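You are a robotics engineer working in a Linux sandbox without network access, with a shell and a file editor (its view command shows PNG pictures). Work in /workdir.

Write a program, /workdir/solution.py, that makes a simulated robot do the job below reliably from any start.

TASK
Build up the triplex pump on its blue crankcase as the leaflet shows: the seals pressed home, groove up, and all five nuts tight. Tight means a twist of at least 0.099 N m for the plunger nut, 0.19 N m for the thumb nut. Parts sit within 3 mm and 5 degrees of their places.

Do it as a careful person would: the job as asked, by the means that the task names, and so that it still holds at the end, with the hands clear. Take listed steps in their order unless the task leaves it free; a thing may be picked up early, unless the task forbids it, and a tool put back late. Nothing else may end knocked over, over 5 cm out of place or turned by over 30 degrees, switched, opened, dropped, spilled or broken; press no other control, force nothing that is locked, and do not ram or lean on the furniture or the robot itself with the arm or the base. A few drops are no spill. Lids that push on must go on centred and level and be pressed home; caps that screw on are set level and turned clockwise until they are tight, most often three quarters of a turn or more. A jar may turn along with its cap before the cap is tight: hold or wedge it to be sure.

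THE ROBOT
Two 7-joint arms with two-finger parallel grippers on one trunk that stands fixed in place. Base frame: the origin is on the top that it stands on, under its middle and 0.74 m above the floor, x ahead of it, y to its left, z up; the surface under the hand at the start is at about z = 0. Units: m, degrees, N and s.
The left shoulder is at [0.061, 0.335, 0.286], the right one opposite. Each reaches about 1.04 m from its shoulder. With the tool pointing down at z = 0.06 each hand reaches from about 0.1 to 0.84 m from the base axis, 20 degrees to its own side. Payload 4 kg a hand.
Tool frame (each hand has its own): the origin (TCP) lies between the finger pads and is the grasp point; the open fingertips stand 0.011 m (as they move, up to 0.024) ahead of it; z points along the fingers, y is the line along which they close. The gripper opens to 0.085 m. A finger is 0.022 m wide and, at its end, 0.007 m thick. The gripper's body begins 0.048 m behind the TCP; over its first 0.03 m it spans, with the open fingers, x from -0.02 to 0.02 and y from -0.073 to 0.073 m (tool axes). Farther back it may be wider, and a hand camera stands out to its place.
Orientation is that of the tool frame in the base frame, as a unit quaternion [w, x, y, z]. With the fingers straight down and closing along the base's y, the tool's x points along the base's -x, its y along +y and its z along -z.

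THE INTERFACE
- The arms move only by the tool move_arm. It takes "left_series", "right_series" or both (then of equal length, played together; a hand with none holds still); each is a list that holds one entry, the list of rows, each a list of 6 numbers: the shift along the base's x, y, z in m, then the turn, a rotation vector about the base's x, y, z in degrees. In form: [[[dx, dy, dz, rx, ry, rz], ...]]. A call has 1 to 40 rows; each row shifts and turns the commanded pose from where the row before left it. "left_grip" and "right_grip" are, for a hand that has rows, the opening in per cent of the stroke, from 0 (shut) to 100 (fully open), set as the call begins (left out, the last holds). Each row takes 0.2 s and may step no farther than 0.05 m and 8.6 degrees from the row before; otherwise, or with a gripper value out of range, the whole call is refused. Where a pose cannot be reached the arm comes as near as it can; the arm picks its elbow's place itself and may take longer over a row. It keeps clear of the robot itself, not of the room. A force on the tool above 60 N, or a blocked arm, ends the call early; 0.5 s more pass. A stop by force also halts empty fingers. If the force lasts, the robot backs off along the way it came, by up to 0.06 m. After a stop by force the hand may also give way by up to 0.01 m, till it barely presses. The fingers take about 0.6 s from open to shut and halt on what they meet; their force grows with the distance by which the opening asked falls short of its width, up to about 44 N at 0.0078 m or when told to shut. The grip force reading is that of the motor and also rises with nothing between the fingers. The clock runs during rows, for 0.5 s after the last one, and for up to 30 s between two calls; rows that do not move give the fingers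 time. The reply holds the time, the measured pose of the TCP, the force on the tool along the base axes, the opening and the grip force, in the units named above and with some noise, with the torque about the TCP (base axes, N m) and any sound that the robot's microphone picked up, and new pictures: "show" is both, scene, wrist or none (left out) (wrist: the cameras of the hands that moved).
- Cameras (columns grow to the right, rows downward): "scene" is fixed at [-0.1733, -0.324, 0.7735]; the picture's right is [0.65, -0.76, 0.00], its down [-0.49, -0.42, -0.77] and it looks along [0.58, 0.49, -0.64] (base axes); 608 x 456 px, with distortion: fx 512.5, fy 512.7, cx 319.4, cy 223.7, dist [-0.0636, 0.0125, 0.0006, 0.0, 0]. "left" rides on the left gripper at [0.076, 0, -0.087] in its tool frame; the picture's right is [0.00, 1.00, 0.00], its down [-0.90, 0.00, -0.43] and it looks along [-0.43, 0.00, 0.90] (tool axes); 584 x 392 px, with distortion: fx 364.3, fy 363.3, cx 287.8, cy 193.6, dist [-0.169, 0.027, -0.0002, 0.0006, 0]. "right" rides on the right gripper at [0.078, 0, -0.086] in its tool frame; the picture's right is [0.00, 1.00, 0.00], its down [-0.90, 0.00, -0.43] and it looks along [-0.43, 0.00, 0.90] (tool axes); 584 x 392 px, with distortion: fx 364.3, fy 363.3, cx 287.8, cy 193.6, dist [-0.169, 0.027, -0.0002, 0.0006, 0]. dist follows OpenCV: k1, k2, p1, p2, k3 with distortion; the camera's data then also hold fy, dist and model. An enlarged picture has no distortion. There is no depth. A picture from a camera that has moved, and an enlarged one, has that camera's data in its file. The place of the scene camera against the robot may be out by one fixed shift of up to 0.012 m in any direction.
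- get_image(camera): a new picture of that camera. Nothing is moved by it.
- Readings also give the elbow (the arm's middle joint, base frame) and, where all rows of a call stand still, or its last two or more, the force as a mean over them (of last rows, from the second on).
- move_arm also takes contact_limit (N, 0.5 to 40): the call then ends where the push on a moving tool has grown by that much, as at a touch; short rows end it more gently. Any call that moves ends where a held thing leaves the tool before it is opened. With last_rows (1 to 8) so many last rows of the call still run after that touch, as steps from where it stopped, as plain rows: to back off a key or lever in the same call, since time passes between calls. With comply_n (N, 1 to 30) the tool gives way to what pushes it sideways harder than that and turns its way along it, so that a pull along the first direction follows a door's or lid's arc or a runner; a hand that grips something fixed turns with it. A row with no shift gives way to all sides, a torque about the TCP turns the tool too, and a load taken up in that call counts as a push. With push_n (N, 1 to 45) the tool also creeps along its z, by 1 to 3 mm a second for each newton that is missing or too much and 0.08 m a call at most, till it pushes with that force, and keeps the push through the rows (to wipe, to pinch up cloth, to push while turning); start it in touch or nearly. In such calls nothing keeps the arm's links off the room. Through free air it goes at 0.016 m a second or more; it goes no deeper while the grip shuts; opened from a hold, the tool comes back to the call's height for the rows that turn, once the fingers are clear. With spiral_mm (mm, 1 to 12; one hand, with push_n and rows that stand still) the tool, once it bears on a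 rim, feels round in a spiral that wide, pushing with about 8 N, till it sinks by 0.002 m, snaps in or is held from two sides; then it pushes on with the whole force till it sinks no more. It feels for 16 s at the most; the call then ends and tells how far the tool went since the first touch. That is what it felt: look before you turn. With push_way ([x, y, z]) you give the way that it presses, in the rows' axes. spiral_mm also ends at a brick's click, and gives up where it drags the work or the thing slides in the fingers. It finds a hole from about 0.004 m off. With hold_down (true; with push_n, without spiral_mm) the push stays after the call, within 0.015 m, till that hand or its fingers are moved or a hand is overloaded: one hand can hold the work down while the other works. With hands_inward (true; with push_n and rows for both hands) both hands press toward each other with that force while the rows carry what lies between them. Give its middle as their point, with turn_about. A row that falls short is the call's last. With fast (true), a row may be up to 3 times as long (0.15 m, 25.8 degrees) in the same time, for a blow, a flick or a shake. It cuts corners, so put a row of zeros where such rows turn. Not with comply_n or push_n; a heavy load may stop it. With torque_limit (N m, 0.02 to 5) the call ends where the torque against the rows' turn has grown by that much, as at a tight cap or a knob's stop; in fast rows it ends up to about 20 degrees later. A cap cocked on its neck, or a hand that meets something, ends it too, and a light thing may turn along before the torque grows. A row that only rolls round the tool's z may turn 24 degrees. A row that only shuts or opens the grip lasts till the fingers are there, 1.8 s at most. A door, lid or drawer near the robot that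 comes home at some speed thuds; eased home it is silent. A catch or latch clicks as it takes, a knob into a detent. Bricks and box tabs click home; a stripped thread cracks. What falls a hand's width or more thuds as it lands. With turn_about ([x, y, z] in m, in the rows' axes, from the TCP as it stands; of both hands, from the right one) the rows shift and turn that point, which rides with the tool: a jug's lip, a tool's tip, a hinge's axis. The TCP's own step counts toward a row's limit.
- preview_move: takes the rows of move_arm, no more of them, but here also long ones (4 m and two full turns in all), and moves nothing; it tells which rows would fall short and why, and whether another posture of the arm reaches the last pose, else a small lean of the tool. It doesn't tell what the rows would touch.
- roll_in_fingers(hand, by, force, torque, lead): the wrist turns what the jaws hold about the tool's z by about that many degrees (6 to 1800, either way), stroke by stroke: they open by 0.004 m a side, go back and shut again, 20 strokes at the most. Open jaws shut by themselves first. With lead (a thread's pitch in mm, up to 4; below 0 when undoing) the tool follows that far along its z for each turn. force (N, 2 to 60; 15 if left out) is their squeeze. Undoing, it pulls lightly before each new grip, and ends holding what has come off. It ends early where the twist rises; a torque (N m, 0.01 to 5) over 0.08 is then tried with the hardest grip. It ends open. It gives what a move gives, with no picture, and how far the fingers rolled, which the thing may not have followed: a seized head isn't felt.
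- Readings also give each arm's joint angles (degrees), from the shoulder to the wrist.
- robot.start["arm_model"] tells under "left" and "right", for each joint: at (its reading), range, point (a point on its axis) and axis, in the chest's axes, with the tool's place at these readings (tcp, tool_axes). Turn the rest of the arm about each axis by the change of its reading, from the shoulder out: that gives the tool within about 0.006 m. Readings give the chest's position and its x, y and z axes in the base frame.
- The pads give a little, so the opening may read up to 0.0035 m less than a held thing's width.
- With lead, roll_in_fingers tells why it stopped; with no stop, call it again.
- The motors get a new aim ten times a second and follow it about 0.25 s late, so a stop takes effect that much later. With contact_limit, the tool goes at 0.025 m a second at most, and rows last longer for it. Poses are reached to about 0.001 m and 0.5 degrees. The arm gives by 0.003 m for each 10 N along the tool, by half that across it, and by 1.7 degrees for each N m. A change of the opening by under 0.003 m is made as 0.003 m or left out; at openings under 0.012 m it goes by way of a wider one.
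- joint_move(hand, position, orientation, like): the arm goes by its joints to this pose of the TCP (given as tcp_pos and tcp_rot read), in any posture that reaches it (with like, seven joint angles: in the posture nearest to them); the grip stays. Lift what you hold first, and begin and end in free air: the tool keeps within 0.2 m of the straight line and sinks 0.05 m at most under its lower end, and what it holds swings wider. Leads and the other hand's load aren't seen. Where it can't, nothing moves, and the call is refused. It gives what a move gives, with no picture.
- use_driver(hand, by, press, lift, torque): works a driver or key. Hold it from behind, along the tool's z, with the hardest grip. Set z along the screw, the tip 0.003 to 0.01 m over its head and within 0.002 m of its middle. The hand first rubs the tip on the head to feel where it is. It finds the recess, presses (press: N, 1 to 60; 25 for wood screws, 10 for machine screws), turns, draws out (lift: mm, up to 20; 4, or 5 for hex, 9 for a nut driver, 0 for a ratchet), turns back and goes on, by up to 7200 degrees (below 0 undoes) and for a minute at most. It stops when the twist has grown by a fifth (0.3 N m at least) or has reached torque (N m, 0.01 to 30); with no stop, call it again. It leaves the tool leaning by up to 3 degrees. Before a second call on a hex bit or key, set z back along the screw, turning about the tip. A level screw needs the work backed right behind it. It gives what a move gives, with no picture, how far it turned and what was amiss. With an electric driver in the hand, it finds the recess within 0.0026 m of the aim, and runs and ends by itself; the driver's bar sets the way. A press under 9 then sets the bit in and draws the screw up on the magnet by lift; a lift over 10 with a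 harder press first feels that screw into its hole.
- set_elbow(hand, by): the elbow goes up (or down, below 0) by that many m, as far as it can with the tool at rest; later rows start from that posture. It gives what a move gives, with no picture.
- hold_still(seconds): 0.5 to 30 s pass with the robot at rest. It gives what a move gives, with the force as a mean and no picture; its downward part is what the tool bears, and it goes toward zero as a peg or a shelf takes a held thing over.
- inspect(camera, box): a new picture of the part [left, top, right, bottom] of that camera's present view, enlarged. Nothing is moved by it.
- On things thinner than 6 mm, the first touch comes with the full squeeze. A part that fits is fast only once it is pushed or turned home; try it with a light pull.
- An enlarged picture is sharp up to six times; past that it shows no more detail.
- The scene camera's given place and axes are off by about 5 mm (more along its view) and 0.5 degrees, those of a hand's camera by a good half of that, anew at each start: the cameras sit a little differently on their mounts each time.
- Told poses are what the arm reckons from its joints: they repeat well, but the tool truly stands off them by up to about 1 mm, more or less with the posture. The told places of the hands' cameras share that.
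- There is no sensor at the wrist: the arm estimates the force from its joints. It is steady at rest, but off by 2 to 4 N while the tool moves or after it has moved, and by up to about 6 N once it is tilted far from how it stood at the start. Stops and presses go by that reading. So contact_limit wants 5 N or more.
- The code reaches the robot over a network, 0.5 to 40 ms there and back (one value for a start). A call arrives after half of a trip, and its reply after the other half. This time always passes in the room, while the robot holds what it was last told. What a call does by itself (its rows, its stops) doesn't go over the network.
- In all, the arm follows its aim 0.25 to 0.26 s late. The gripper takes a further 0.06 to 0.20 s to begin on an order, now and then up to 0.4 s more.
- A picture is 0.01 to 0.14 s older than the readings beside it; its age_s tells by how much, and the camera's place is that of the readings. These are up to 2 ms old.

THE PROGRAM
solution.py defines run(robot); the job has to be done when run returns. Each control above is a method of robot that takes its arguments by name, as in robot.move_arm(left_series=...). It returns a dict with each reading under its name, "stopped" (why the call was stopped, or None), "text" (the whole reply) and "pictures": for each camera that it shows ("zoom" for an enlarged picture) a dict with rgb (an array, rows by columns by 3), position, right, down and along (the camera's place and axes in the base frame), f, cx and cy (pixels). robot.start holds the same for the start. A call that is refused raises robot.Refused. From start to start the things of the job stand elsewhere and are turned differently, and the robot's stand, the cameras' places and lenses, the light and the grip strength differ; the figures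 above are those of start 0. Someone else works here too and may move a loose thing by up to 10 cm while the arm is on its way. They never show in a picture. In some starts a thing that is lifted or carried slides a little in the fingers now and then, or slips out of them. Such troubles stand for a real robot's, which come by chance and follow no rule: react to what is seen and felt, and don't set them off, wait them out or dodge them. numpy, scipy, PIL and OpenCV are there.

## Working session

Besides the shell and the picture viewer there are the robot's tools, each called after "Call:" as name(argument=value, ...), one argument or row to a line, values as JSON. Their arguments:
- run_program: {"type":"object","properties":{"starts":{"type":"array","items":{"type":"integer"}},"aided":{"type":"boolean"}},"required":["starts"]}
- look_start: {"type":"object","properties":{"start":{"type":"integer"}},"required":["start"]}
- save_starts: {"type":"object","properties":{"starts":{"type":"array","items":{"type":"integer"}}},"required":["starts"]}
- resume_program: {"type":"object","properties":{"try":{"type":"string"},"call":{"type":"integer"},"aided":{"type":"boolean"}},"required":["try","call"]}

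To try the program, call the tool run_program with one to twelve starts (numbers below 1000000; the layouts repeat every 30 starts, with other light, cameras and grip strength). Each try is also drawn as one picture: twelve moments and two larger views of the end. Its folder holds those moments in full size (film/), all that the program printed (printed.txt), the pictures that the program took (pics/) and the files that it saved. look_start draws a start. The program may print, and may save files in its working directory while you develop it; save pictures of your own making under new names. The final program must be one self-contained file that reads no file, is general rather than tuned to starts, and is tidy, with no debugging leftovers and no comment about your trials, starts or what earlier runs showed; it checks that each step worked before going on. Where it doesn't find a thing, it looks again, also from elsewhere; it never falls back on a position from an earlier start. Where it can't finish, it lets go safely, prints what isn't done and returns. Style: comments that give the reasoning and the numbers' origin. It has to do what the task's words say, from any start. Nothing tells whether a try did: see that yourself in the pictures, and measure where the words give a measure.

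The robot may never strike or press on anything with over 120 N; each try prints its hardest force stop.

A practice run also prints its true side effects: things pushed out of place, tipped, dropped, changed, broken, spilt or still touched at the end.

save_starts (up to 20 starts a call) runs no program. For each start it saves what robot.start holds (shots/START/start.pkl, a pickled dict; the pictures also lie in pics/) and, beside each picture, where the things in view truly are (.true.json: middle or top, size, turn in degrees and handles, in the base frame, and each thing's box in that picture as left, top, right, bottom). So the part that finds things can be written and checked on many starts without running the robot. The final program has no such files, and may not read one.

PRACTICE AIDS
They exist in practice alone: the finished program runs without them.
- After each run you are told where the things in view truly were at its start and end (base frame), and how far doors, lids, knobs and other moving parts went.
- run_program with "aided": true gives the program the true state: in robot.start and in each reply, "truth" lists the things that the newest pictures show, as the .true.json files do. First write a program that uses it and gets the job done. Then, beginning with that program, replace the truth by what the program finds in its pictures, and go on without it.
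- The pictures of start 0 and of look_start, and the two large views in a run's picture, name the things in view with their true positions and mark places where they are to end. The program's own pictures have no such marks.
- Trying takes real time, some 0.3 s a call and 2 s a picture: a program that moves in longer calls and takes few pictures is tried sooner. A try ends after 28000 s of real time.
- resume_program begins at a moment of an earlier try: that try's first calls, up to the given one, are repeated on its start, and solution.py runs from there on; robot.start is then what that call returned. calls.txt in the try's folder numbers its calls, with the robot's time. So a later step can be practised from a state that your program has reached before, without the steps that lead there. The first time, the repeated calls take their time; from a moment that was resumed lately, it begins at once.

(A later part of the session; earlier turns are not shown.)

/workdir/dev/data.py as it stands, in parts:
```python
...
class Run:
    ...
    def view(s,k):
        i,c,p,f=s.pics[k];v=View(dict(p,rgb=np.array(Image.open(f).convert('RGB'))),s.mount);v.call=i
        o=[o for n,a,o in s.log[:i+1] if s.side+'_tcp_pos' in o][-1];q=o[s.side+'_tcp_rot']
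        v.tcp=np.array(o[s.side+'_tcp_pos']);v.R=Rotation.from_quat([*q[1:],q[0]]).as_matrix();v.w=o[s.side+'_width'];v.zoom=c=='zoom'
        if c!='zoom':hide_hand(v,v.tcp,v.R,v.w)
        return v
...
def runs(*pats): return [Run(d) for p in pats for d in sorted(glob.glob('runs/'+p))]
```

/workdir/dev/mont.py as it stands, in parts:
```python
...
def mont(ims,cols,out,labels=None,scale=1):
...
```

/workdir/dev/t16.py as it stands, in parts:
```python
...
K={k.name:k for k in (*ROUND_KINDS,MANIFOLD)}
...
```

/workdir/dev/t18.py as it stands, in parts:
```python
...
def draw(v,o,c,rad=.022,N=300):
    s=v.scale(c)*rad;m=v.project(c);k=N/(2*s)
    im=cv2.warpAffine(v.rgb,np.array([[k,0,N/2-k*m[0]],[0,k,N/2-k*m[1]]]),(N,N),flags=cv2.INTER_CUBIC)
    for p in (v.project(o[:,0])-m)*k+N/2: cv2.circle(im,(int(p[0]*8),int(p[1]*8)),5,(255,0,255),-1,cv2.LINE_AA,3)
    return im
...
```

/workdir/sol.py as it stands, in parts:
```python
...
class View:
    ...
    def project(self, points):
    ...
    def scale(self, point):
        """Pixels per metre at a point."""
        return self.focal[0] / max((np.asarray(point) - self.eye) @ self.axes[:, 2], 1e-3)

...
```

Call:
run_program(
  starts=[0,4,2,8],
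  aided=true,
)

```text
start 0: the program ran to its end; ended at 527 s after 271 calls; force stops 0; side effects: none; picture: runs/013_start0/film.png
truly, at the start (base frame, m): ceramic plunger middle [0.279, 0.363, 0.02], turned 40.0 degrees; brass ring middle [0.251, -0.075, 0.005], turned 85.0 degrees; ceramic plunger middle [0.233, 0.307, 0.02], turned -107.0 degrees; brass ring middle [0.231, 0.149, 0.005], turned 119.0 degrees; ceramic plunger middle [0.386, 0.409, 0.02], turned -109.0 degrees; brass ring middle [0.479, 0.114, 0.005], turned 120.0 degrees; pump manifold middle [0.419, -0.087, 0.028], turned 81.0 degrees; plunger nut middle [0.368, 0.367, 0.007], turned 133.0 degrees; plunger seal middle [0.304, -0.054, 0.005], turned 49.0 degrees; plunger nut middle [0.299, 0.431, 0.007], turned 80.0 degrees; plunger seal middle [0.491, 0.198, 0.005], turned -47.0 degrees; plunger nut middle [0.479, 0.311, 0.007], turned -132.0 degrees; plunger seal middle [0.343, -0.185, 0.005], turned -57.0 degrees; thumb nut middle [0.472, 0.45, 0.007], turned -107.0 degrees; leaflet middle [0.629, 0.17, 0.133], turned -90.0 degrees; push pin middle [0.347, -0.235, 0.016], turned -90.0 degrees
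truly, at the end (base frame, m): ceramic plunger middle [0.279, 0.363, 0.02], turned 40.0 degrees; brass ring middle [0.251, -0.075, 0.005], turned 85.0 degrees; ceramic plunger middle [0.233, 0.307, 0.02], turned -107.0 degrees; brass ring middle [0.231, 0.149, 0.005], turned 119.0 degrees; ceramic plunger middle [0.393, 0.382, 0.009], turned -166.0 degrees; pump manifold middle [0.419, -0.087, 0.028], turned 81.0 degrees; plunger nut middle [0.368, 0.367, 0.007], turned 133.0 degrees; plunger seal middle [0.24, -0.172, 0.005], turned 48.0 degrees; plunger nut middle [0.299, 0.431, 0.007], turned 80.0 degrees; plunger seal middle [0.491, 0.198, 0.005], turned -47.0 degrees; plunger nut middle [0.163, -0.118, 0.007], turned 92.0 degrees; plunger seal middle [0.343, -0.185, 0.005], turned -57.0 degrees; leaflet middle [0.629, 0.17, 0.133], turned -90.0 degrees

start 4: the program ran to its end; ended at 688 s after 312 calls; force stops 0; side effects: none; picture: runs/013_start4/film.png
truly, at the start (base frame, m): ceramic plunger middle [0.171, -0.36, 0.02], turned -25.0 degrees; brass ring middle [0.598, -0.273, 0.005], turned -108.0 degrees; ceramic plunger middle [0.269, -0.155, 0.02], turned 111.0 degrees; brass ring middle [0.477, -0.517, 0.005], turned -90.0 degrees; ceramic plunger middle [0.299, 0.056, 0.02], turned -75.0 degrees; brass ring middle [0.215, -0.319, 0.005], turned 0.0 degrees; pump manifold middle [0.676, -0.395, 0.028], turned -49.0 degrees; plunger nut middle [0.35, -0.464, 0.007], turned -121.0 degrees; plunger seal middle [0.293, -0.353, 0.005], turned 113.0 degrees; plunger nut middle [0.294, -0.08, 0.007], turned 130.0 degrees; plunger seal middle [0.426, -0.459, 0.005], turned -59.0 degrees; plunger nut middle [0.35, -0.363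, 0.007], turned 173.0 degrees; plunger seal middle [0.448, -0.133, 0.005], turned -32.0 degrees; thumb nut middle [0.195, 0.071, 0.007], turned -156.0 degrees; leaflet middle [0.607, -0.072, 0.133], turned -45.0 degrees; safety catch middle [0.665, -0.605, 0.01], turned -45.0 degrees
truly, at the end (base frame, m): ceramic plunger middle [0.171, -0.36, 0.02], turned -25.0 degrees; brass ring middle [0.574, -0.546, 0.005], turned -151.0 degrees; ceramic plunger middle [0.269, -0.155, 0.02], turned 111.0 degrees; brass ring middle [0.477, -0.517, 0.005], turned -90.0 degrees; ceramic plunger middle [0.634, -0.485, 0.02], turned -120.0 degrees; brass ring middle [0.215, -0.319, 0.005], turned 0.0 degrees; pump manifold middle [0.676, -0.395, 0.028], turned -49.0 degrees; plunger nut middle [0.35, -0.464, 0.007], turned -121.0 degrees; plunger seal middle [0.293, -0.353, 0.005], turned 113.0 degrees; plunger nut middle [0.294, -0.08, 0.007], turned 130.0 degrees; plunger seal middle [0.426, -0.459, 0.005], turned -59.0 degrees; plunger nut middle [0.433, -0.416, 0.007], turned -178.0 degrees; plunger seal middle [0.571, -0.423, 0.005], turned 75.0 degrees; thumb nut middle [0.411, -0.586, 0.007], turned 54.0 degrees; thumb nut middle [0.195, 0.071, 0.007], turned -156.0 degrees; push pin middle [0.694, -0.557, 0.016], turned -45.0 degrees

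start 2: the program ran to its end; ended at 172 s after 85 calls; force stops 0; side effects: none; picture: runs/013_start2/film.png
truly, at the start (base frame, m): ceramic plunger middle [0.202, 0.291, 0.02], turned 4.0 degrees; brass ring middle [0.147, 0.388, 0.005], turned 155.0 degrees; ceramic plunger middle [0.188, 0.457, 0.02], turned -116.0 degrees; brass ring middle [0.391, -0.035, 0.005], turned -47.0 degrees; ceramic plunger middle [0.283, 0.429, 0.02], turned -1.0 degrees; brass ring middle [0.122, 0.021, 0.005], turned -131.0 degrees; pump manifold middle [0.33, 0.046, 0.028], turned -177.0 degrees; plunger nut middle [0.416, 0.325, 0.007], turned -96.0 degrees; plunger seal middle [0.393, 0.438, 0.005], turned 106.0 degrees; plunger nut middle [0.209, 0.369, 0.007], turned 57.0 degrees; plunger seal middle [0.207, 0.067, 0.005], turned 67.0 degrees; plunger nut middle [0.406, 0.622, 0.007], turned 161.0 degrees; plunger seal middle [0.114, 0.186, 0.005], turned 104.0 degrees; thumb nut middle [0.271, 0.52, 0.007], turned -94.0 degrees; push pin middle [0.297, -0.135, 0.016], turned -90.0 degrees; trigger spring middle [0.337, -0.175, 0.025], turned -90.0 degrees
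truly, at the end (base frame, m): ceramic plunger middle [0.202, 0.291, 0.02], turned 4.0 degrees; ceramic plunger middle [0.189, 0.458, 0.02], turned -124.0 degrees; brass ring middle [0.391, -0.035, 0.005], turned -47.0 degrees; ceramic plunger middle [0.283, 0.429, 0.02], turned -1.0 degrees; brass ring middle [0.122, 0.021, 0.005], turned -131.0 degrees; pump manifold middle [0.33, 0.046, 0.028], turned -177.0 degrees; plunger nut middle [0.416, 0.326, 0.007], turned -102.0 degrees; plunger seal middle [0.393, 0.441, 0.005], turned 103.0 degrees; plunger nut middle [0.209, 0.369, 0.007], turned 57.0 degrees; plunger seal middle [0.207, 0.067, 0.005], turned 67.0 degrees; plunger nut middle [0.406, 0.622, 0.007], turned 161.0 degrees; plunger seal middle [0.114, 0.186, 0.005], turned 104.0 degrees; thumb nut middle [0.271, 0.52, 0.007], turned -97.0 degrees

start 8: the program ran to its end; ended at 780 s after 349 calls; force stops 0; side effects: none; picture: runs/013_start8/film.png
truly, at the start (base frame, m): ceramic plunger middle [0.566, -0.35, 0.02], turned 115.0 degrees; brass ring middle [0.722, -0.368, 0.005], turned 17.0 degrees; brass ring middle [0.275, -0.393, 0.005], turned -131.0 degrees; ceramic plunger middle [0.311, -0.233, 0.02], turned 116.0 degrees; brass ring middle [0.384, -0.37, 0.005], turned -165.0 degrees; pump manifold middle [0.524, -0.139, 0.028], turned -60.0 degrees; plunger nut middle [0.248, -0.221, 0.007], turned 13.0 degrees; plunger seal middle [0.698, -0.415, 0.005], turned -135.0 degrees; plunger nut middle [0.398, -0.006, 0.007], turned -118.0 degrees; plunger seal middle [0.609, -0.459, 0.005], turned 14.0 degrees; plunger seal middle [0.495, -0.346, 0.005], turned -46.0 degrees; thumb nut middle [0.225, -0.088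, 0.007], turned -154.0 degrees; thumb nut middle [0.356, -0.277, 0.007], turned 48.0 degrees; leaflet middle [0.607, -0.001, 0.133], turned -45.0 degrees; push pin middle [0.694, -0.486, 0.016], turned -45.0 degrees; safety catch middle [0.665, -0.535, 0.01], turned -45.0 degrees
truly, at the end (base frame, m): ceramic plunger middle [0.569, -0.353, 0.02], turned 141.0 degrees; brass ring middle [0.722, -0.368, 0.005], turned 17.0 degrees; ceramic plunger middle [0.306, -0.026, 0.02], turned 39.0 degrees; brass ring middle [0.275, -0.393, 0.005], turned -131.0 degrees; ceramic plunger middle [0.311, -0.233, 0.02], turned 116.0 degrees; brass ring middle [0.449, -0.556, 0.005], turned 171.0 degrees; pump manifold middle [0.524, -0.139, 0.028], turned -60.0 degrees; plunger nut middle [0.248, -0.221, 0.007], turned 13.0 degrees; plunger seal middle [0.698, -0.415, 0.005], turned -135.0 degrees; plunger nut middle [0.398, -0.006, 0.007], turned -118.0 degrees; plunger seal middle [0.609, -0.459, 0.005], turned 14.0 degrees; plunger nut middle [0.475, -0.483, 0.007], turned 110.0 degrees; plunger seal middle [0.508, -0.414, 0.005], turned -45.0 degrees; thumb nut middle [0.373, -0.609, 0.007], turned 124.0 degrees; thumb nut middle [0.356, -0.277, 0.007], turned 48.0 degrees; push pin middle [0.694, -0.486, 0.016], turned -45.0 degrees
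```

```bash
cd /workdir; grep -v "^   #" runs/013_start0/debug.txt | cut -c1-170; echo; tail -25 runs/013_start2/debug.txt | cut -c1-200
```

```text
case 0.7643927335739136 [0.3615 0.1699 0.    ] 90.12755269817657 [-3.0568  1.4412  5.5796  0.6332  1.5102  1.5028] 0.7985365853658537
refit [ 0.3616  0.1704 -0.0001] 90.1760088614501 90.12755269817657 180.12755269817657
===== seal
identify seal 0/1:279/284 90/-2:32/257 180/-0:228/260 90/179:31/282
set down [ 0.2126 -0.1708 -0.0001] 90 30 lean -55.0 [-0.1882 -0.1006 -0.2213]
stray [ 0.2124 -0.1716  0.    ] 0.9090908765792847
identify seal 0/0:-187/291 90/27:185/229 180/-0:-158/243 90/-152:201/224
FOUND True
TRUE seal [ 0.2126 -0.1708 -0.0001] [('plunger seal', [0.213, -0.172, 0.014], 90, 119.0)]
identify seal 0/30:-181/291 90/29:213/229 180/0:-138/244 90/-151:193/223
identify seal 0/30:-189/291 90/30:231/237 180/0:-152/243 90/-151:201/238
RESTORED
identify seal 0/30:-117/290 90/29:223/228 180/-0:-91/244 90/-151:177/213
set down [ 0.2412 -0.1707 -0.0001] 180 359 lean 35.0 [0.2895 0.1794 0.0073]
FOUND True
TRUE seal [ 0.2412 -0.1707 -0.0001] [('plunger seal', [0.241, -0.17, 0.005], 0, 49.0)]
identify seal 0/-0:275/292 90/120:47/230 180/0:239/243 90/-14:-39/212
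identify seal 0/-1:251/291 90/-1:23/229 180/0:244/244 90/-61:46/229
RESTORED
identify seal 0/-0:280/285 90/70:13/281 180/0:248/259 90/-111:20/258
identify seal 0/-1:283/289 90/108:83/247 180/0:224/247 90/-61:78/255
pick seal [ 0.2421 -0.1691  0.    ] 0 -1 pose 110.0 0.0
hold seal [ 0.0596  0.     20.7999] 0.2 slid [ 0.2864 -0.5089 -0.67  ] 0.4 share 0.72
set down [ 0.2412 -0.1707 -0.0001] 0 110 lean 0.626984020220732 [ 0.0343 -0.6281  0.5392]
UPRIGHT AGAIN
===== plunger nut
identify plunger nut 0/0:83/97 90/118:55/99 180/-0:56/139 90/-63:50/138
set down [ 0.1839 -0.1116 -0.0001] 90 200 lean -55.0 [ 0.1498  0.3075 -0.1171]
stray [ 0.3942 -0.4292  0.    ] 0.6166384816169739
identify plunger nut 0/-0:-61/87 90/107:-13/94 180/-0:-77/136 90/-82:22/116
stray [ 0.3148 -0.4408  0.    ] 0.45429328083992004
identify plunger nut 0/-0:-44/87 90/99:6/95 180/-0:-74/136 90/-84:29/116
stray [ 0.423 -0.429  0.   ] 0.3622549772262573
FOUND True
TRUE plunger nut [ 0.1839 -0.1116 -0.0001] [('plunger nut', [0.163, -0.118, 0.007], 180, 92.0)]
identify plunger nut 0/-160:-62/88 90/-86:-52/103 180/0:-94/137 90/91:-49/97
identify plunger nut 0/-160:-68/88 90/-75:-53/99 180/0:-90/135 90/92:-48/97
RESTORED
identify plunger nut 0/-160:-63/88 90/-73:-41/99 180/0:-83/137 90/93:-45/94
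Traceback (most recent call last):
  File "solution.py", line 1643, in _run
    p = _tip_over(job, kind, part, 180)
  File "solution.py", line 1612, in _tip_over
    job.grip(part, q); arm.rise(arm.p[2] + 0.04, step=0.015)
    ~~~~~~~~^^^^^^^^^
  File "solution.py", line 1295, in grip
    raise Trouble(f"the fingers did not close on the {part.kind.name}")
<run_path>.Trouble: the fingers did not close on the plunger nut

stray [ 0.3297 -0.4375  0.    ] 0.5503829717636108
identify plunger nut 0/-0:-46/88 90/98:-2/94 180/-0:-63/137 90/-82:22/116
stray [ 0.3793 -0.4301  0.    ] 0.5042604207992554
identify plunger nut 0/0:-60/87 90/99:-5/94 180/0:-77/137 90/-81:22/116
stray [ 0.2856 -0.4503  0.    ] 0.4639349579811096
identify plunger nut 0/0:13/87 90/96:23/98 180/0:12/137 90/-74:55/117
===== thumb nut
identify thumb nut 0/1:184/184 90/46:13/232 180/-0:53/219 90/-117:5/176
set down [ 0.0696 -0.112  -0.0001] 90 -30 lean -55.0 [-0.663  -0.5157  0.0357]
FOUND False
TRUE thumb nut [ 0.0696 -0.112  -0.0001] [('thumb nut', [0.066, -0.111, 0.013], 90, -120.0)]
identify thumb nut 0/-30:2/164 90/-30:143/158 180/0:-0/220 90/150:99/168
identify thumb nut 0/-30:-39/169 90/-30:161/177 180/-0:-10/222 90/150:120/172
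RESTORED
identify thumb nut 0/-30:46/185 90/-30:168/173 180/0:5/217 90/-31:168/172
set down [ 0.0696 -0.112  -0.0001] 180 330 lean -55.0 [-0.8876  1.0418 -0.3045]
FOUND False
TRUE thumb nut [ 0.0696 -0.112  -0.0001] [('thumb nut', [0.067, -0.111, 0.007], 0, -14.0)]
identify thumb nut 0/-30:165/165 90/18:-40/195 180/0:104/221 90/-150:-49/174
identify thumb nut 0/-30:160/168 90/-18:-45/156 180/-1:94/222 90/162:-45/180
RESTORED
identify thumb nut 0/-29:182/186 90/-28:35/174 180/-0:61/219 90/151:65/231
identify thumb nut 0/-0:165/166 90/99:-13/209 180/-1:81/226 90/-84:9/178
pick thumb nut [ 0.0685 -0.1099  0.    ] 0 0 pose 90.0 0.0
hold thumb nut [ 2.0194 -0.     23.5972] 0.1 slid [-0.1761 -0.436  -0.4342] 1.4 share 0.59
set down [ 0.0696 -0.112  -0.0001] 0 90 lean 1.455845213249063 [-1.5411  1.6293  0.5694]
UPRIGHT AGAIN
===== brass ring
identify brass ring 0/1:276/287 90/83:-6/283
set down [ 0.127  -0.2007 -0.0001] 90 30 lean -55.0 [-0.6527  0.4881 -0.0913]
stray [ 0.1247 -0.1985  0.    ] 0.9090908765792847
identify brass ring 0/-0:-153/258 90/35:14/206
stray [ 0.2859 -0.2506  0.    ] 0.6899560689926147
identify brass ring 0/0:-106/258 90/108:69/174
FOUND True
TRUE brass ring [ 0.127  -0.2007 -0.0001] [('brass ring', [0.125, -0.198, 0.015], 90, 120.0)]
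identify brass ring 0/30:-138/259 90/30:184/207
identify brass ring 0/30:-147/258 90/30:172/205
RESTORED
identify brass ring 0/30:-14/279 90/30:266/282
pick brass ring [ 0.1254 -0.1982  0.    ] 90 30 pose 210.14215444266313 35.0
hold brass ring [-7.7959 -0.     22.7154] -55.2 slid [-0.9002  0.3709  0.1911] 1.1 share 0.71
set down [ 0.127  -0.2007 -0.0001] 0 360 lean -54.11895468182264 [-0.0566  0.634  -1.0996]
identify brass ring 0/0:256/267 90/120:-28/225
pick brass ring [ 0.1271 -0.2015  0.    ] 0 0 pose 240.0 0.0
hold brass ring [-0.4946 -0.     19.3995] -0.1 slid [0.1801 0.7927 0.1377] 0.2 share 0.72
set down [ 0.127  -0.2007 -0.0001] 0 240 lean 0.138715120918107 [ 0.0128 -0.3131  0.0354]
UPRIGHT AGAIN
===== plunger
identify plunger 0/0:184/186 90/25:-80/189
Traceback (most recent call last):
  File "solution.py", line 1639, in _run
    part = _tip_over(job, kind, p, 90)
  File "solution.py", line 1615, in _tip_over
    job.set_aside()
    ~~~~~~~~~~~~~^^
  File "solution.py", line 1346, in set_aside
    raise Trouble(f"there is no room to set the {self.hold.kind.name} down")
<run_path>.Trouble: there is no room to set the plunger down

stray [0.3942 0.383  0.    ] 0.7737296223640442
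identify plunger 0/0:-54/182 90/104:132/134
real 526 from 08:51:25

   #70 move_ l22 t142.1 p[0.1751 0.4727 0.1033] F[1.  0.  0.6] Tz-0.04 w0.0346 q[-90  28   1 137 -30  48 -13] 
identify plunger 0/0:159/187 90/132:-17/189
   #73 move_ l15 t146.3 p[0.1835 0.4641 0.0426] F[ 2.5 -2.5  0.9] Tz0.03 w0.0346 q[-92  40  -5 140 -38  34  -4] 
   #74 move_ l1 t147.4 p[0.1836 0.4641 0.0425] F[ 2.5 -1.9  1.3] Tz-0.01 w0.0179 q[-92  40  -5 140 -38  34  -4] 
   #75 move_ l3 t148.5 p[0.1841 0.4637 0.0834] F[ 1.3 -1.2  0.6] Tz-0.1 w0.0179 q[-89  31  -2 139 -33  42 -10] 
Traceback (most recent call last):
  File "solution.py", line 1639, in _run
    part = _tip_over(job, kind, p, 90)
  File "solution.py", line 1615, in _tip_over
    job.set_aside()
    ~~~~~~~~~~~~~^^
  File "solution.py", line 1346, in set_aside
    raise Trouble(f"there is no room to set the {self.hold.kind.name} down")
<run_path>.Trouble: there is no room to set the plunger down

   #76 move_ l1 t149.7 p[0.184  0.4636 0.0836] F[ 1.4 -1.4  1.3] Tz-0.1 w0.0498 q[-90  31  -2 139 -33  42 -10] 
   #77 move_ l2 t150.6 p[0.1832 0.4634 0.1609] F[ 1.9 -1.9  0.9] Tz-0.06 w0.0498 q[-87  16   2 135 -27  59 -21] 
   #78 move_ l18 t154.9 p[0.237  0.4493 0.311 ] F[-0.9  1.  -0.5] Tz0.09 w0.0851 q[-134  -30  -88  105   -3   90 -114] 
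stray [0.0621 0.308  0.    ] 0.4587743580341339
stray [-0.0192  0.2637  0.    ] 0.3525288999080658
   #80 move_ l29 t161.4 p[0.4305 0.2404 0.3611] F[ 0.   1.3 -0.7] Tz0.1 w0.0851 q[-35  21 -70  85  20  88 -20] 
   #81 joint l t165.3 p[0.4291 0.2405 0.3603] F[ 1.2  0.  -0.2] Tz0.19 w0.0851 q[12  9 -1 87  0 84  0] 
   #82 move_ l27 t171.5 p[-0.0336  0.2109  0.1405] F[ 0.6 -0.4 -0.3] Tz0.02 w0.0851 q[ 68   9 -59 141   6  44 -27] 
identify plunger 0/0:-190/190 90/168:-140/140
real 162 from 08:51:27
```

```bash
cd /workdir && for s in 4 8; do grep -v "^   #" runs/013_start$s/debug.txt | grep -v "^  File\|^    \|^Trace\|^$" | sed 's/identify [a-z ]*/id /' | cut -c1-130; done; grep -v "^   #" runs/013_start2/debug.txt | grep -v "^  File\|^    \|^Trace\|^$" | cut -c1-130 | head -30; grep -c "left the tool" runs/013*/debug.txt
```

```text
case 0.7047237157821655 [ 0.4185 -0.2616 -0.    ] 135.23956395957356 [-3.2596  3.1781 -1.6546 -0.0658  4.6395  2.946 ] 0.788780487
refit [ 0.4186 -0.2612 -0.0001] 135.28064016256351 135.23956395957356 225.23956395957356
===== seal
id 0/-0:280/283 90/124:25/284 180/1:249/260 90/-52:19/256
set down [ 0.5504 -0.4018 -0.0001] 90 270 lean -55.0 [-0.3063 -0.2652 -0.083 ]
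stray [ 0.5538 -0.4012  0.    ] 0.9090574383735657
id 0/-0:-194/291 90/87:161/227 180/0:-158/244 90/-91:192/228
FOUND True
TRUE seal [ 0.5504 -0.4018 -0.0001] [('plunger seal', [0.553, -0.403, 0.014], 90, 0.0)]
id 0/-90:-207/291 90/-90:180/228 180/0:-169/244 90/90:193/225
id 0/-90:-206/290 90/-90:211/243 180/0:-147/243 90/90:233/240
id 0/-91:131/272 90/-90:272/278 180/0:156/258 90/90:213/255
set down [ 0.5715 -0.4227 -0.0001] 180 600 lean -55.0 [ 0.2444 -0.2417 -0.524 ]
FOUND True
TRUE seal [ 0.5715 -0.4227 -0.0001] [('plunger seal', [0.572, -0.423, 0.005], 0, 76.0)]
id 0/-121:234/292 90/-84:24/230 180/1:243/243 90/-132:15/229
id 0/-121:271/291 90/-25:-4/220 180/1:244/244 90/169:37/229
RESTORED
id 0/-120:277/285 90/25:29/257 180/1:231/260 90/-148:24/282
id 0/-1:268/288 90/144:78/229 180/1:229/246 90/-180:94/246
pick seal [ 0.5725 -0.4227  0.    ] 0 -1 pose 180.0 0.0
hold seal [ 0.6562  0.     20.4987] 0.1 slid [-0.0105 -0.4843 -0.4076] -0.0 share 0.67
set down [ 0.5715 -0.4227 -0.0001] 0 180 lean 0.09263690122972434 [-0.4468  0.0531  0.6476]
UPRIGHT AGAIN
===== plunger nut
id 0/0:70/97 90/122:43/139 180/0:46/139 90/-49:35/100
<run_path>.Trouble: the fingers did not close on the plunger nut
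stray [ 0.0746 -0.2788  0.    ] 0.8180734515190125
id 0/0:-91/100 90/108:-70/94 180/0:-115/137 90/-59:-90/102
stray [ 0.0216 -0.3014  0.    ] 0.381336510181427
stray [ 0.0926 -0.3456  0.    ] 0.3757299482822418
===== thumb nut
id 0/1:179/184 90/22:22/177 180/-0:62/221 90/-158:40/233
set down [ 0.4106 -0.5851 -0.0001] 90 260 lean -55.0 [ 0.3037 -0.0783  0.0357]
FOUND False
TRUE thumb nut [ 0.4106 -0.5851 -0.0001] [('thumb nut', [0.41, -0.585, 0.013], 90, -10.0)]
id 0/-100:1/166 90/-99:191/195 180/0:30/221 90/80:132/171
id 0/-100:14/165 90/-100:164/174 180/0:8/221 90/80:93/175
RESTORED
id 0/-100:48/185 90/-100:209/229 180/0:-9/219 90/80:139/172
set down [ 0.4106 -0.5851 -0.0001] 180 260 lean -55.0 [ 0.2887 -0.2268  1.2145]
FOUND False
TRUE thumb nut [ 0.4106 -0.5851 -0.0001] [('thumb nut', [0.411, -0.585, 0.007], 180, -67.0)]
id 0/-101:161/165 90/-99:-13/176 180/-1:216/220 90/-113:28/195
id 0/-100:162/165 90/-15:16/194 180/-1:218/221 90/79:11/194
RESTORED
id 0/-100:151/184 90/56:13/179 180/-1:215/220 90/142:28/179
pick thumb nut [ 0.4123 -0.5855  0.    ] 180 -1 pose 280.0 35.0
hold thumb nut [ 5.0382 -0.     21.8796] -144.9 slid [-0.3246  1.3557 -0.9012] 0.5 share 0.69
set down [ 0.4106 -0.5851 -0.0001] 90 430 lean -54.38225045327857 [-0.2836 -0.6759 -0.2052]
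id 0/70:37/185 90/70:165/172 180/-0:7/218 90/70:166/174
pick thumb nut [ 0.4108 -0.5846  0.    ] 90 790 pose 609.9686756257796 35.0
hold thumb nut [-6.5522 -0.     22.5862] -55.2 slid [-0.4935  0.9895 -0.2674] -0.2 share 0.52
set down [ 0.4106 -0.5851 -0.0001] 0 610 lean -55.33557232639595 [ 0.1157 -0.0742  1.2504]
id 0/-111:162/168 90/-41:25/182 180/-1:93/230 90/178:3/206
pick thumb nut [ 0.4108 -0.5832  0.    ] 0 609 pose 140.0 0.0
hold thumb nut [-0.9049 -0.     23.7978] -0.1 slid [ 0.0025 -0.9213 -0.5038] 0.7 share 0.64
set down [ 0.4106 -0.5851 -0.0001] 0 140 lean 0.5642646326883209 [ 0.7961 -0.9838  0.7558]
UPRIGHT AGAIN
===== brass ring
id 0/1:276/287 90/144:-1/283
set down [ 0.5944 -0.5258 -0.0001] 90 240 lean -55.0 [-0.0669  0.0971 -1.2716]
stray [ 0.5919 -0.5222  0.    ] 0.9090908765792847
id 0/-0:-197/259 90/60:182/205
stray [ 0.8049 -0.4952  0.    ] 0.7746478915214539
stray [ 0.8009 -0.7426  0.    ] 0.7326318621635437
FOUND True
TRUE brass ring [ 0.5944 -0.5258 -0.0001] [('brass ring', [0.591, -0.524, 0.015], 90, 150.0)]
id 0/-120:-123/260 90/-119:197/207
id 0/-120:-133/261 90/-120:177/185
RESTORED
id 0/-120:-48/283 90/-120:259/281
pick brass ring [ 0.5922 -0.5234  0.    ] 90 240 pose 420.16106715239255 35.0
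hold brass ring [-6.4957  0.     22.1884] -54.8 slid [-0.4994 -0.508  -0.5956] 0.5 share 0.83
set down [ 0.5743 -0.5461 -0.0001] 0 450 lean -54.33911248212169 [ 0.0364  1.2552 -0.3319]
id 0/-0:257/268 90/48:-41/224
pick brass ring [ 0.5745 -0.5455  0.    ] 0 0 pose 160.0 0.0
hold brass ring [ 0.5771  0.     19.8998] 0.0 slid [ 0.0708 -1.0068 -0.3254] 0.0 share 0.75
set down [ 0.5743 -0.5461 -0.0001] 0 160 lean 0.04036640630158672 [0.3308 0.2486 0.4649]
UPRIGHT AGAIN
===== plunger
id 0/0:142/187 90/106:-63/189
set down [ 0.6346 -0.4852 -0.0001] 90 220 lean -55.0 [ 0.2248 -0.154  -0.2869]
stray [ 0.6344 -0.485   0.    ] 0.9090908765792847
id 0/-0:-45/181 90/39:124/142
stray [ 0.8359 -0.523   0.    ] 0.7167197465896606
stray [ 0.8637 -0.5511  0.    ] 0.6820362210273743
FOUND True
TRUE plunger [ 0.6346 -0.4852 -0.0001] [('ceramic plunger', [0.634, -0.485, 0.009], 90, 131.0)]
id 0/-140:-37/180 90/-139:164/164
id 0/-140:-75/181 90/-139:124/138
RESTORED
id 0/-140:-54/181 90/-139:172/190
pick plunger [ 0.6352 -0.4846  0.    ] 90 221 pose 401.236610045774 35.0
hold plunger [ 0.7574 -0.     22.9447] -54.9 slid [-0.7172 -0.5876 -0.6094] -0.1 share 0.77
set down [ 0.6346 -0.4852 -0.0001] 0 581 lean -54.98733771429495 [-0.7346 -0.8704 -1.2423]
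id 0/0:180/184 90/10:-64/175
pick plunger [ 0.6356 -0.4857  0.    ] 0 0 pose 190.0 0.0
hold plunger [ 0.0632  0.     21.9999] 0.1 slid [ 0.3748 -0.37   -0.2656] 0.3 share 0.55
set down [ 0.6346 -0.4852 -0.0001] 0 190 lean 0.3986934463871421 [-0.2029  0.0283  0.7029]
UPRIGHT AGAIN
real 670 from 08:51:26
case 0.7367000579833984 [ 0.4177 -0.1913 -0.    ] 134.99027752750115 [-0.6121  1.1047 -0.4913  2.2886 -0.8536 -0.2663] 0.827317073
refit [ 0.4177 -0.1909 -0.0001] 134.87553021019392 134.99027752750115 224.99027752750115
===== seal
id 0/1:279/280 90/74:26/257 180/0:218/260 90/-111:22/285
set down [ 0.4878 -0.3929 -0.0001] 90 -70 lean -55.0 [0.2729 0.7139 0.717 ]
FOUND False
TRUE seal [ 0.4878 -0.3929 -0.0001] [('plunger seal', [0.488, -0.393, 0.014], 90, -162.0)]
id 0/-70:-177/291 90/-72:222/231 180/-0:-137/243 90/108:216/238
id 0/-70:-187/291 90/-72:214/230 180/0:-138/244 90/108:226/235
RESTORED
id 0/-70:166/270 90/-72:276/279 180/0:162/257 90/108:207/255
set down [ 0.5087 -0.4139 -0.0001] 180 258 lean -55.0 [-0.2577 -0.5231  1.7047]
FOUND False
TRUE seal [ 0.5087 -0.4139 -0.0001] [('plunger seal', [0.508, -0.416, 0.005], 0, -46.0)]
id 0/-101:260/291 90/-101:60/230 180/1:244/244 90/-115:55/230
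id 0/-101:282/291 90/-18:14/224 180/1:244/244 90/-163:58/236
SHORT [ 0.0006  0.0068 -0.0001]
RESTORED
id 0/-101:277/283 90/32:14/257 180/1:243/260 90/-152:19/281
id 0/0:280/289 90/167:93/246 180/1:240/248 90/-178:74/246
pick seal [ 0.5087 -0.4162  0.    ] 0 0 pose 180.0 0.0
hold seal [-0.2695 -0.     20.3   ] 0.0 slid [ 0.5261  0.9588 -1.1785] -0.3 share 0.69
set down [ 0.5087 -0.4139 -0.0001] 0 180 lean -0.29714463339445274 [-0.1809 -0.5173  0.7806]
UPRIGHT AGAIN
===== plunger nut
id 0/0:78/96 90/158:52/99 180/-0:44/139 90/-24:41/136
set down [ 0.1919  0.1068 -0.0001] 90 340 lean -55.0 [0.5423 1.1631 0.5829]
stray [0.0432 0.0384 0.    ] 0.7693833708763123
FOUND True
TRUE plunger nut [ 0.1919  0.1068 -0.0001] [('plunger nut', [0.193, 0.108, 0.008], 90, -111.0)]
id 0/-20:62/88 90/-21:67/118 180/0:94/136 90/157:43/93
id 0/-20:44/88 90/-21:61/94 180/-0:75/136 90/161:68/118
RESTORED
id 0/-20:55/88 90/53:47/117 180/0:89/137 90/-114:10/97
set down [ 0.1723  0.0455 -0.0001] 180 490 lean 35.0 [-0.3015  0.0511  0.3302]
stray [ 0.0177 -0.3846  0.    ] 0.3660145401954651
id 0/0:-62/101 90/156:-83/131 180/-0:-94/138 90/-106:-58/96
FOUND False
TRUE plunger nut [ 0.1723  0.0455 -0.0001] []
id 0/130:59/88 90/-123:45/118 180/0:137/137 90/70:21/98
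id 0/130:48/87 90/168:34/94 180/0:131/137 90/-39:54/118
RESTORED
id 0/130:60/97 90/-59:54/99 180/-0:114/139 90/-50:47/99
pick plunger nut [0.1736 0.0435 0.    ] 180 0 pose 120.0 35.0
hold plunger nut [ 5.8649 -0.     22.756 ] -145.0 slid [-0.0629 -0.4959 -1.7082] 0.7 share 0.61
set down [ 0.4689 -0.4954 -0.0001] 90 240 lean -54.25146402381861 [-0.0083 -0.3614  0.2078]
id 0/-120:-25/98 90/-21:13/116 180/0:-19/138 90/154:10/94
<run_path>.Trouble: the plunger nut is not where it was seen
stray [ 0.8424 -0.6188  0.    ] 0.470723032951355
id 0/-0:-53/87 90/144:-9/95 180/0:-66/136 90/-35:19/117
stray [ 0.8543 -0.6045  0.    ] 0.4686078429222107
id 0/-0:-42/88 90/143:9/95 180/-0:-71/136 90/-38:20/116
===== thumb nut
id 0/1:181/186 90/59:29/175 180/-0:49/218 90/-117:38/233
set down [ 0.4493 -0.5567 -0.0001] 90 420 lean -55.0 [ 0.3901 -0.1278  0.3357]
stray [ 0.4462 -0.5534  0.    ] 0.9090908765792847
id 0/0:-8/165 90/60:163/170 180/0:27/220 90/-120:119/193
stray [ 0.6625 -0.5418  0.    ] 0.5873134136199951
FOUND True
TRUE thumb nut [ 0.4493 -0.5567 -0.0001] [('thumb nut', [0.445, -0.553, 0.013], 90, -30.0)]
id 0/60:19/166 90/60:156/171 180/0:38/219 90/-120:114/193
id 0/60:10/166 90/60:179/194 180/0:43/222 90/-120:124/173
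id 0/60:59/186 90/60:212/229 180/-0:26/218 90/-120:138/173
set down [ 0.4291 -0.5769 -0.0001] 180 30 lean -55.0 [-0.6406 -0.114   0.7415]
FOUND False
TRUE thumb nut [ 0.4291 -0.5769 -0.0001] [('thumb nut', [0.428, -0.577, 0.007], 180, -82.0)]
id 0/28:164/164 90/137:14/173 180/-1:220/220 90/-90:24/193
id 0/29:164/164 90/161:29/195 180/-1:220/220 90/-115:18/173
RESTORED
id 0/30:149/185 90/101:27/210 180/-1:205/219 90/-38:36/176
pick thumb nut [ 0.4299 -0.5777  0.    ] 180 -1 pose 150.0 35.0
hold thumb nut [ 4.5842 -0.     22.0554] -145.0 slid [-0.3985  0.2219 -0.9607] 0.3 share 0.74
   REFUSED joint_move it found no way there; nothing moved
Refused: it found no way there; nothing moved
During handling of the above exception, another exception occurred:
<run_path>.Trouble: the right arm finds no way: it found no way there; nothing moved
SHORT [-0.0033 -0.0058 -0.0134]
stray [ 0.6615 -0.5406  0.    ] 0.5894277691841125
id 0/-0:-14/161 90/144:98/176 180/-0:-53/219 90/-36:55/194
===== brass ring
id 0/1:276/285 90/46:-20/284
set down [ 0.4493 -0.5567 -0.0001] 90 50 lean -55.0 [ 0.2175 -0.3701 -0.805 ]
stray [ 0.4412 -0.5487  0.    ] 0.9090908765792847
id 0/0:-98/259 90/50:196/206
stray [ 0.6519 -0.5384  0.    ] 0.5263678431510925
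FOUND True
TRUE brass ring [ 0.4493 -0.5567 -0.0001] [('brass ring', [0.44, -0.549, 0.015], 90, 140.0)]
id 0/50:-106/260 90/50:182/207
id 0/50:-182/259 90/50:182/206
id 0/50:37/277 90/50:257/282
pick brass ring [ 0.4418 -0.5489  0.    ] 90 50 pose 229.5657850179592 35.0
hold brass ring [-7.072  -0.     22.6093] -55.1 slid [-1.1347  1.4739 -0.1493] 1.0 share 0.82
set down [ 0.4493 -0.5567 -0.0001] 0 260 lean -54.11301783115846 [ 0.86   -0.4718  0.5705]
id 0/2:261/267 90/144:8/252
pick brass ring [ 0.4493 -0.5565  0.    ] 0 2 pose 150.0 0.0
hold brass ring [ 0.8367  0.     19.6991] 0.1 slid [-0.4916  0.2596 -0.6776] -0.0 share 0.82
set down [ 0.4493 -0.5567 -0.0001] 0 150 lean 0.053607392652338604 [-0.56    1.1421  0.7632]
UPRIGHT AGAIN
===== plunger
id 0/0:154/181 90/119:-97/164
set down [ 0.5695 -0.3535 -0.0001] 90 410 lean 35.0 [ 0.7015 -0.4114  0.1734]
FOUND False
TRUE plunger [ 0.5695 -0.3535 -0.0001] [('ceramic plunger', [0.567, -0.351, 0.009], 90, -39.0)]
id 0/50:-85/181 90/51:124/134
id 0/50:-123/180 90/51:122/130
RESTORED
id 0/50:-51/185 90/51:175/190
pick plunger [ 0.5682 -0.351   0.    ] 90 411 pose 410.7936306812089 35.0
hold plunger [ 0.5162  0.     23.4093] -55.1 slid [-0.5282 -1.4219 -1.149 ] -0.1 share 0.7
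set down [ 0.5695 -0.3535 -0.0001] 0 291 lean -55.19065614970448 [-0.4927 -0.9605  0.568 ]
id 0/0:175/186 90/0:-25/175
pick plunger [ 0.57   -0.3538  0.    ] 0 0 pose 180.0 0.0
hold plunger [ 0.6587 -0.     21.5975] 0.2 slid [ 0.2768  0.5788 -0.7043] 0.6 share 0.47
set down [ 0.5695 -0.3535 -0.0001] 0 180 lean 0.808195179889708 [0.1633 0.6853 1.2808]
UPRIGHT AGAIN
real 739 from 08:51:28
case 0.6828538179397583 [0.3099 0.2696 0.    ] 90.03019535154645 [ 3.7026  1.1057  4.1803  5.5537  0.3903 -0.3966] 0.7795121951219
refit [0.3099 0.2693 0.    ] 90.04973461831506 90.03019535154645 180.03019535154647
===== seal
identify seal 0/-0:283/285 90/120:31/283 180/0:241/260 90/-64:35/257
<run_path>.Trouble: there is no room to set the seal down
===== plunger nut
identify plunger nut 0/0:87/97 90/73:64/99 180/-0:68/139 90/-108:70/137
<run_path>.Trouble: there is no room to set the plunger nut down
===== thumb nut
identify thumb nut 0/1:181/185 90/37:31/175 180/-0:64/218 90/-142:41/231
<run_path>.Trouble: there is no room to set the thumb nut down
===== brass ring
identify brass ring 0/1:269/286 90/34:-22/284
<run_path>.Trouble: there is no room to set the brass ring down
===== plunger
identify plunger 0/0:159/187 90/132:-17/189
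<run_path>.Trouble: there is no room to set the plunger down
stray [0.0621 0.308  0.    ] 0.4587743580341339
stray [-0.0192  0.2637  0.    ] 0.3525288999080658
identify plunger 0/0:-190/190 90/168:-140/140
real 162 from 08:51:27
runs/013_start0/debug.txt:0
runs/013_start2/debug.txt:0
runs/013_start4/debug.txt:0
runs/013_start8/debug.txt:0
```

```bash
cd /workdir && cat > dev/t22.py <<'E'
# all zooms of loose parts with truth
from t18 import *
def zooms(pats,kinds=None):
    for r in runs(*pats):
        for k,(i,c,p,f) in enumerate(r.pics):
            if c!='zoom':continue
            T=[t for t in r.log[i][2].get('truth',[]) if t['name'] in NAMES and t['centre'][2]<.03]
            if not T: continue
            if kinds and not any(NAMES[t['name']] in kinds for t in T): continue
            v=r.view(k)
            t=min(T,key=lambda t:np.linalg.norm(v.project(np.array(t['centre']))-v.size/2))
            if np.linalg.norm(v.project(np.array(t['centre']))-v.size/2)/v.scale(np.array(t['centre']))>.03 or (kinds and NAMES[t['name']] not in kinds): continue
            yield r,v,K[NAMES[t['name']]],t
if __name__=='__main__':
    ims=[];lab=[]
    for r,v,kind,t in zooms(['013_start[08]'],sys.argv[1:]):
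        ims.append(draw(v,np.zeros((0,2,3)),np.array(t['centre']),kind.radius*1.6,190));lab.append(f"{r.d[14:]}#{v.call} {t['tilt']}")
    mont(ims,8,'view/a.png',lab)
E
python3 dev/t22.py seal "plunger nut"
```

```text
(no output)
```

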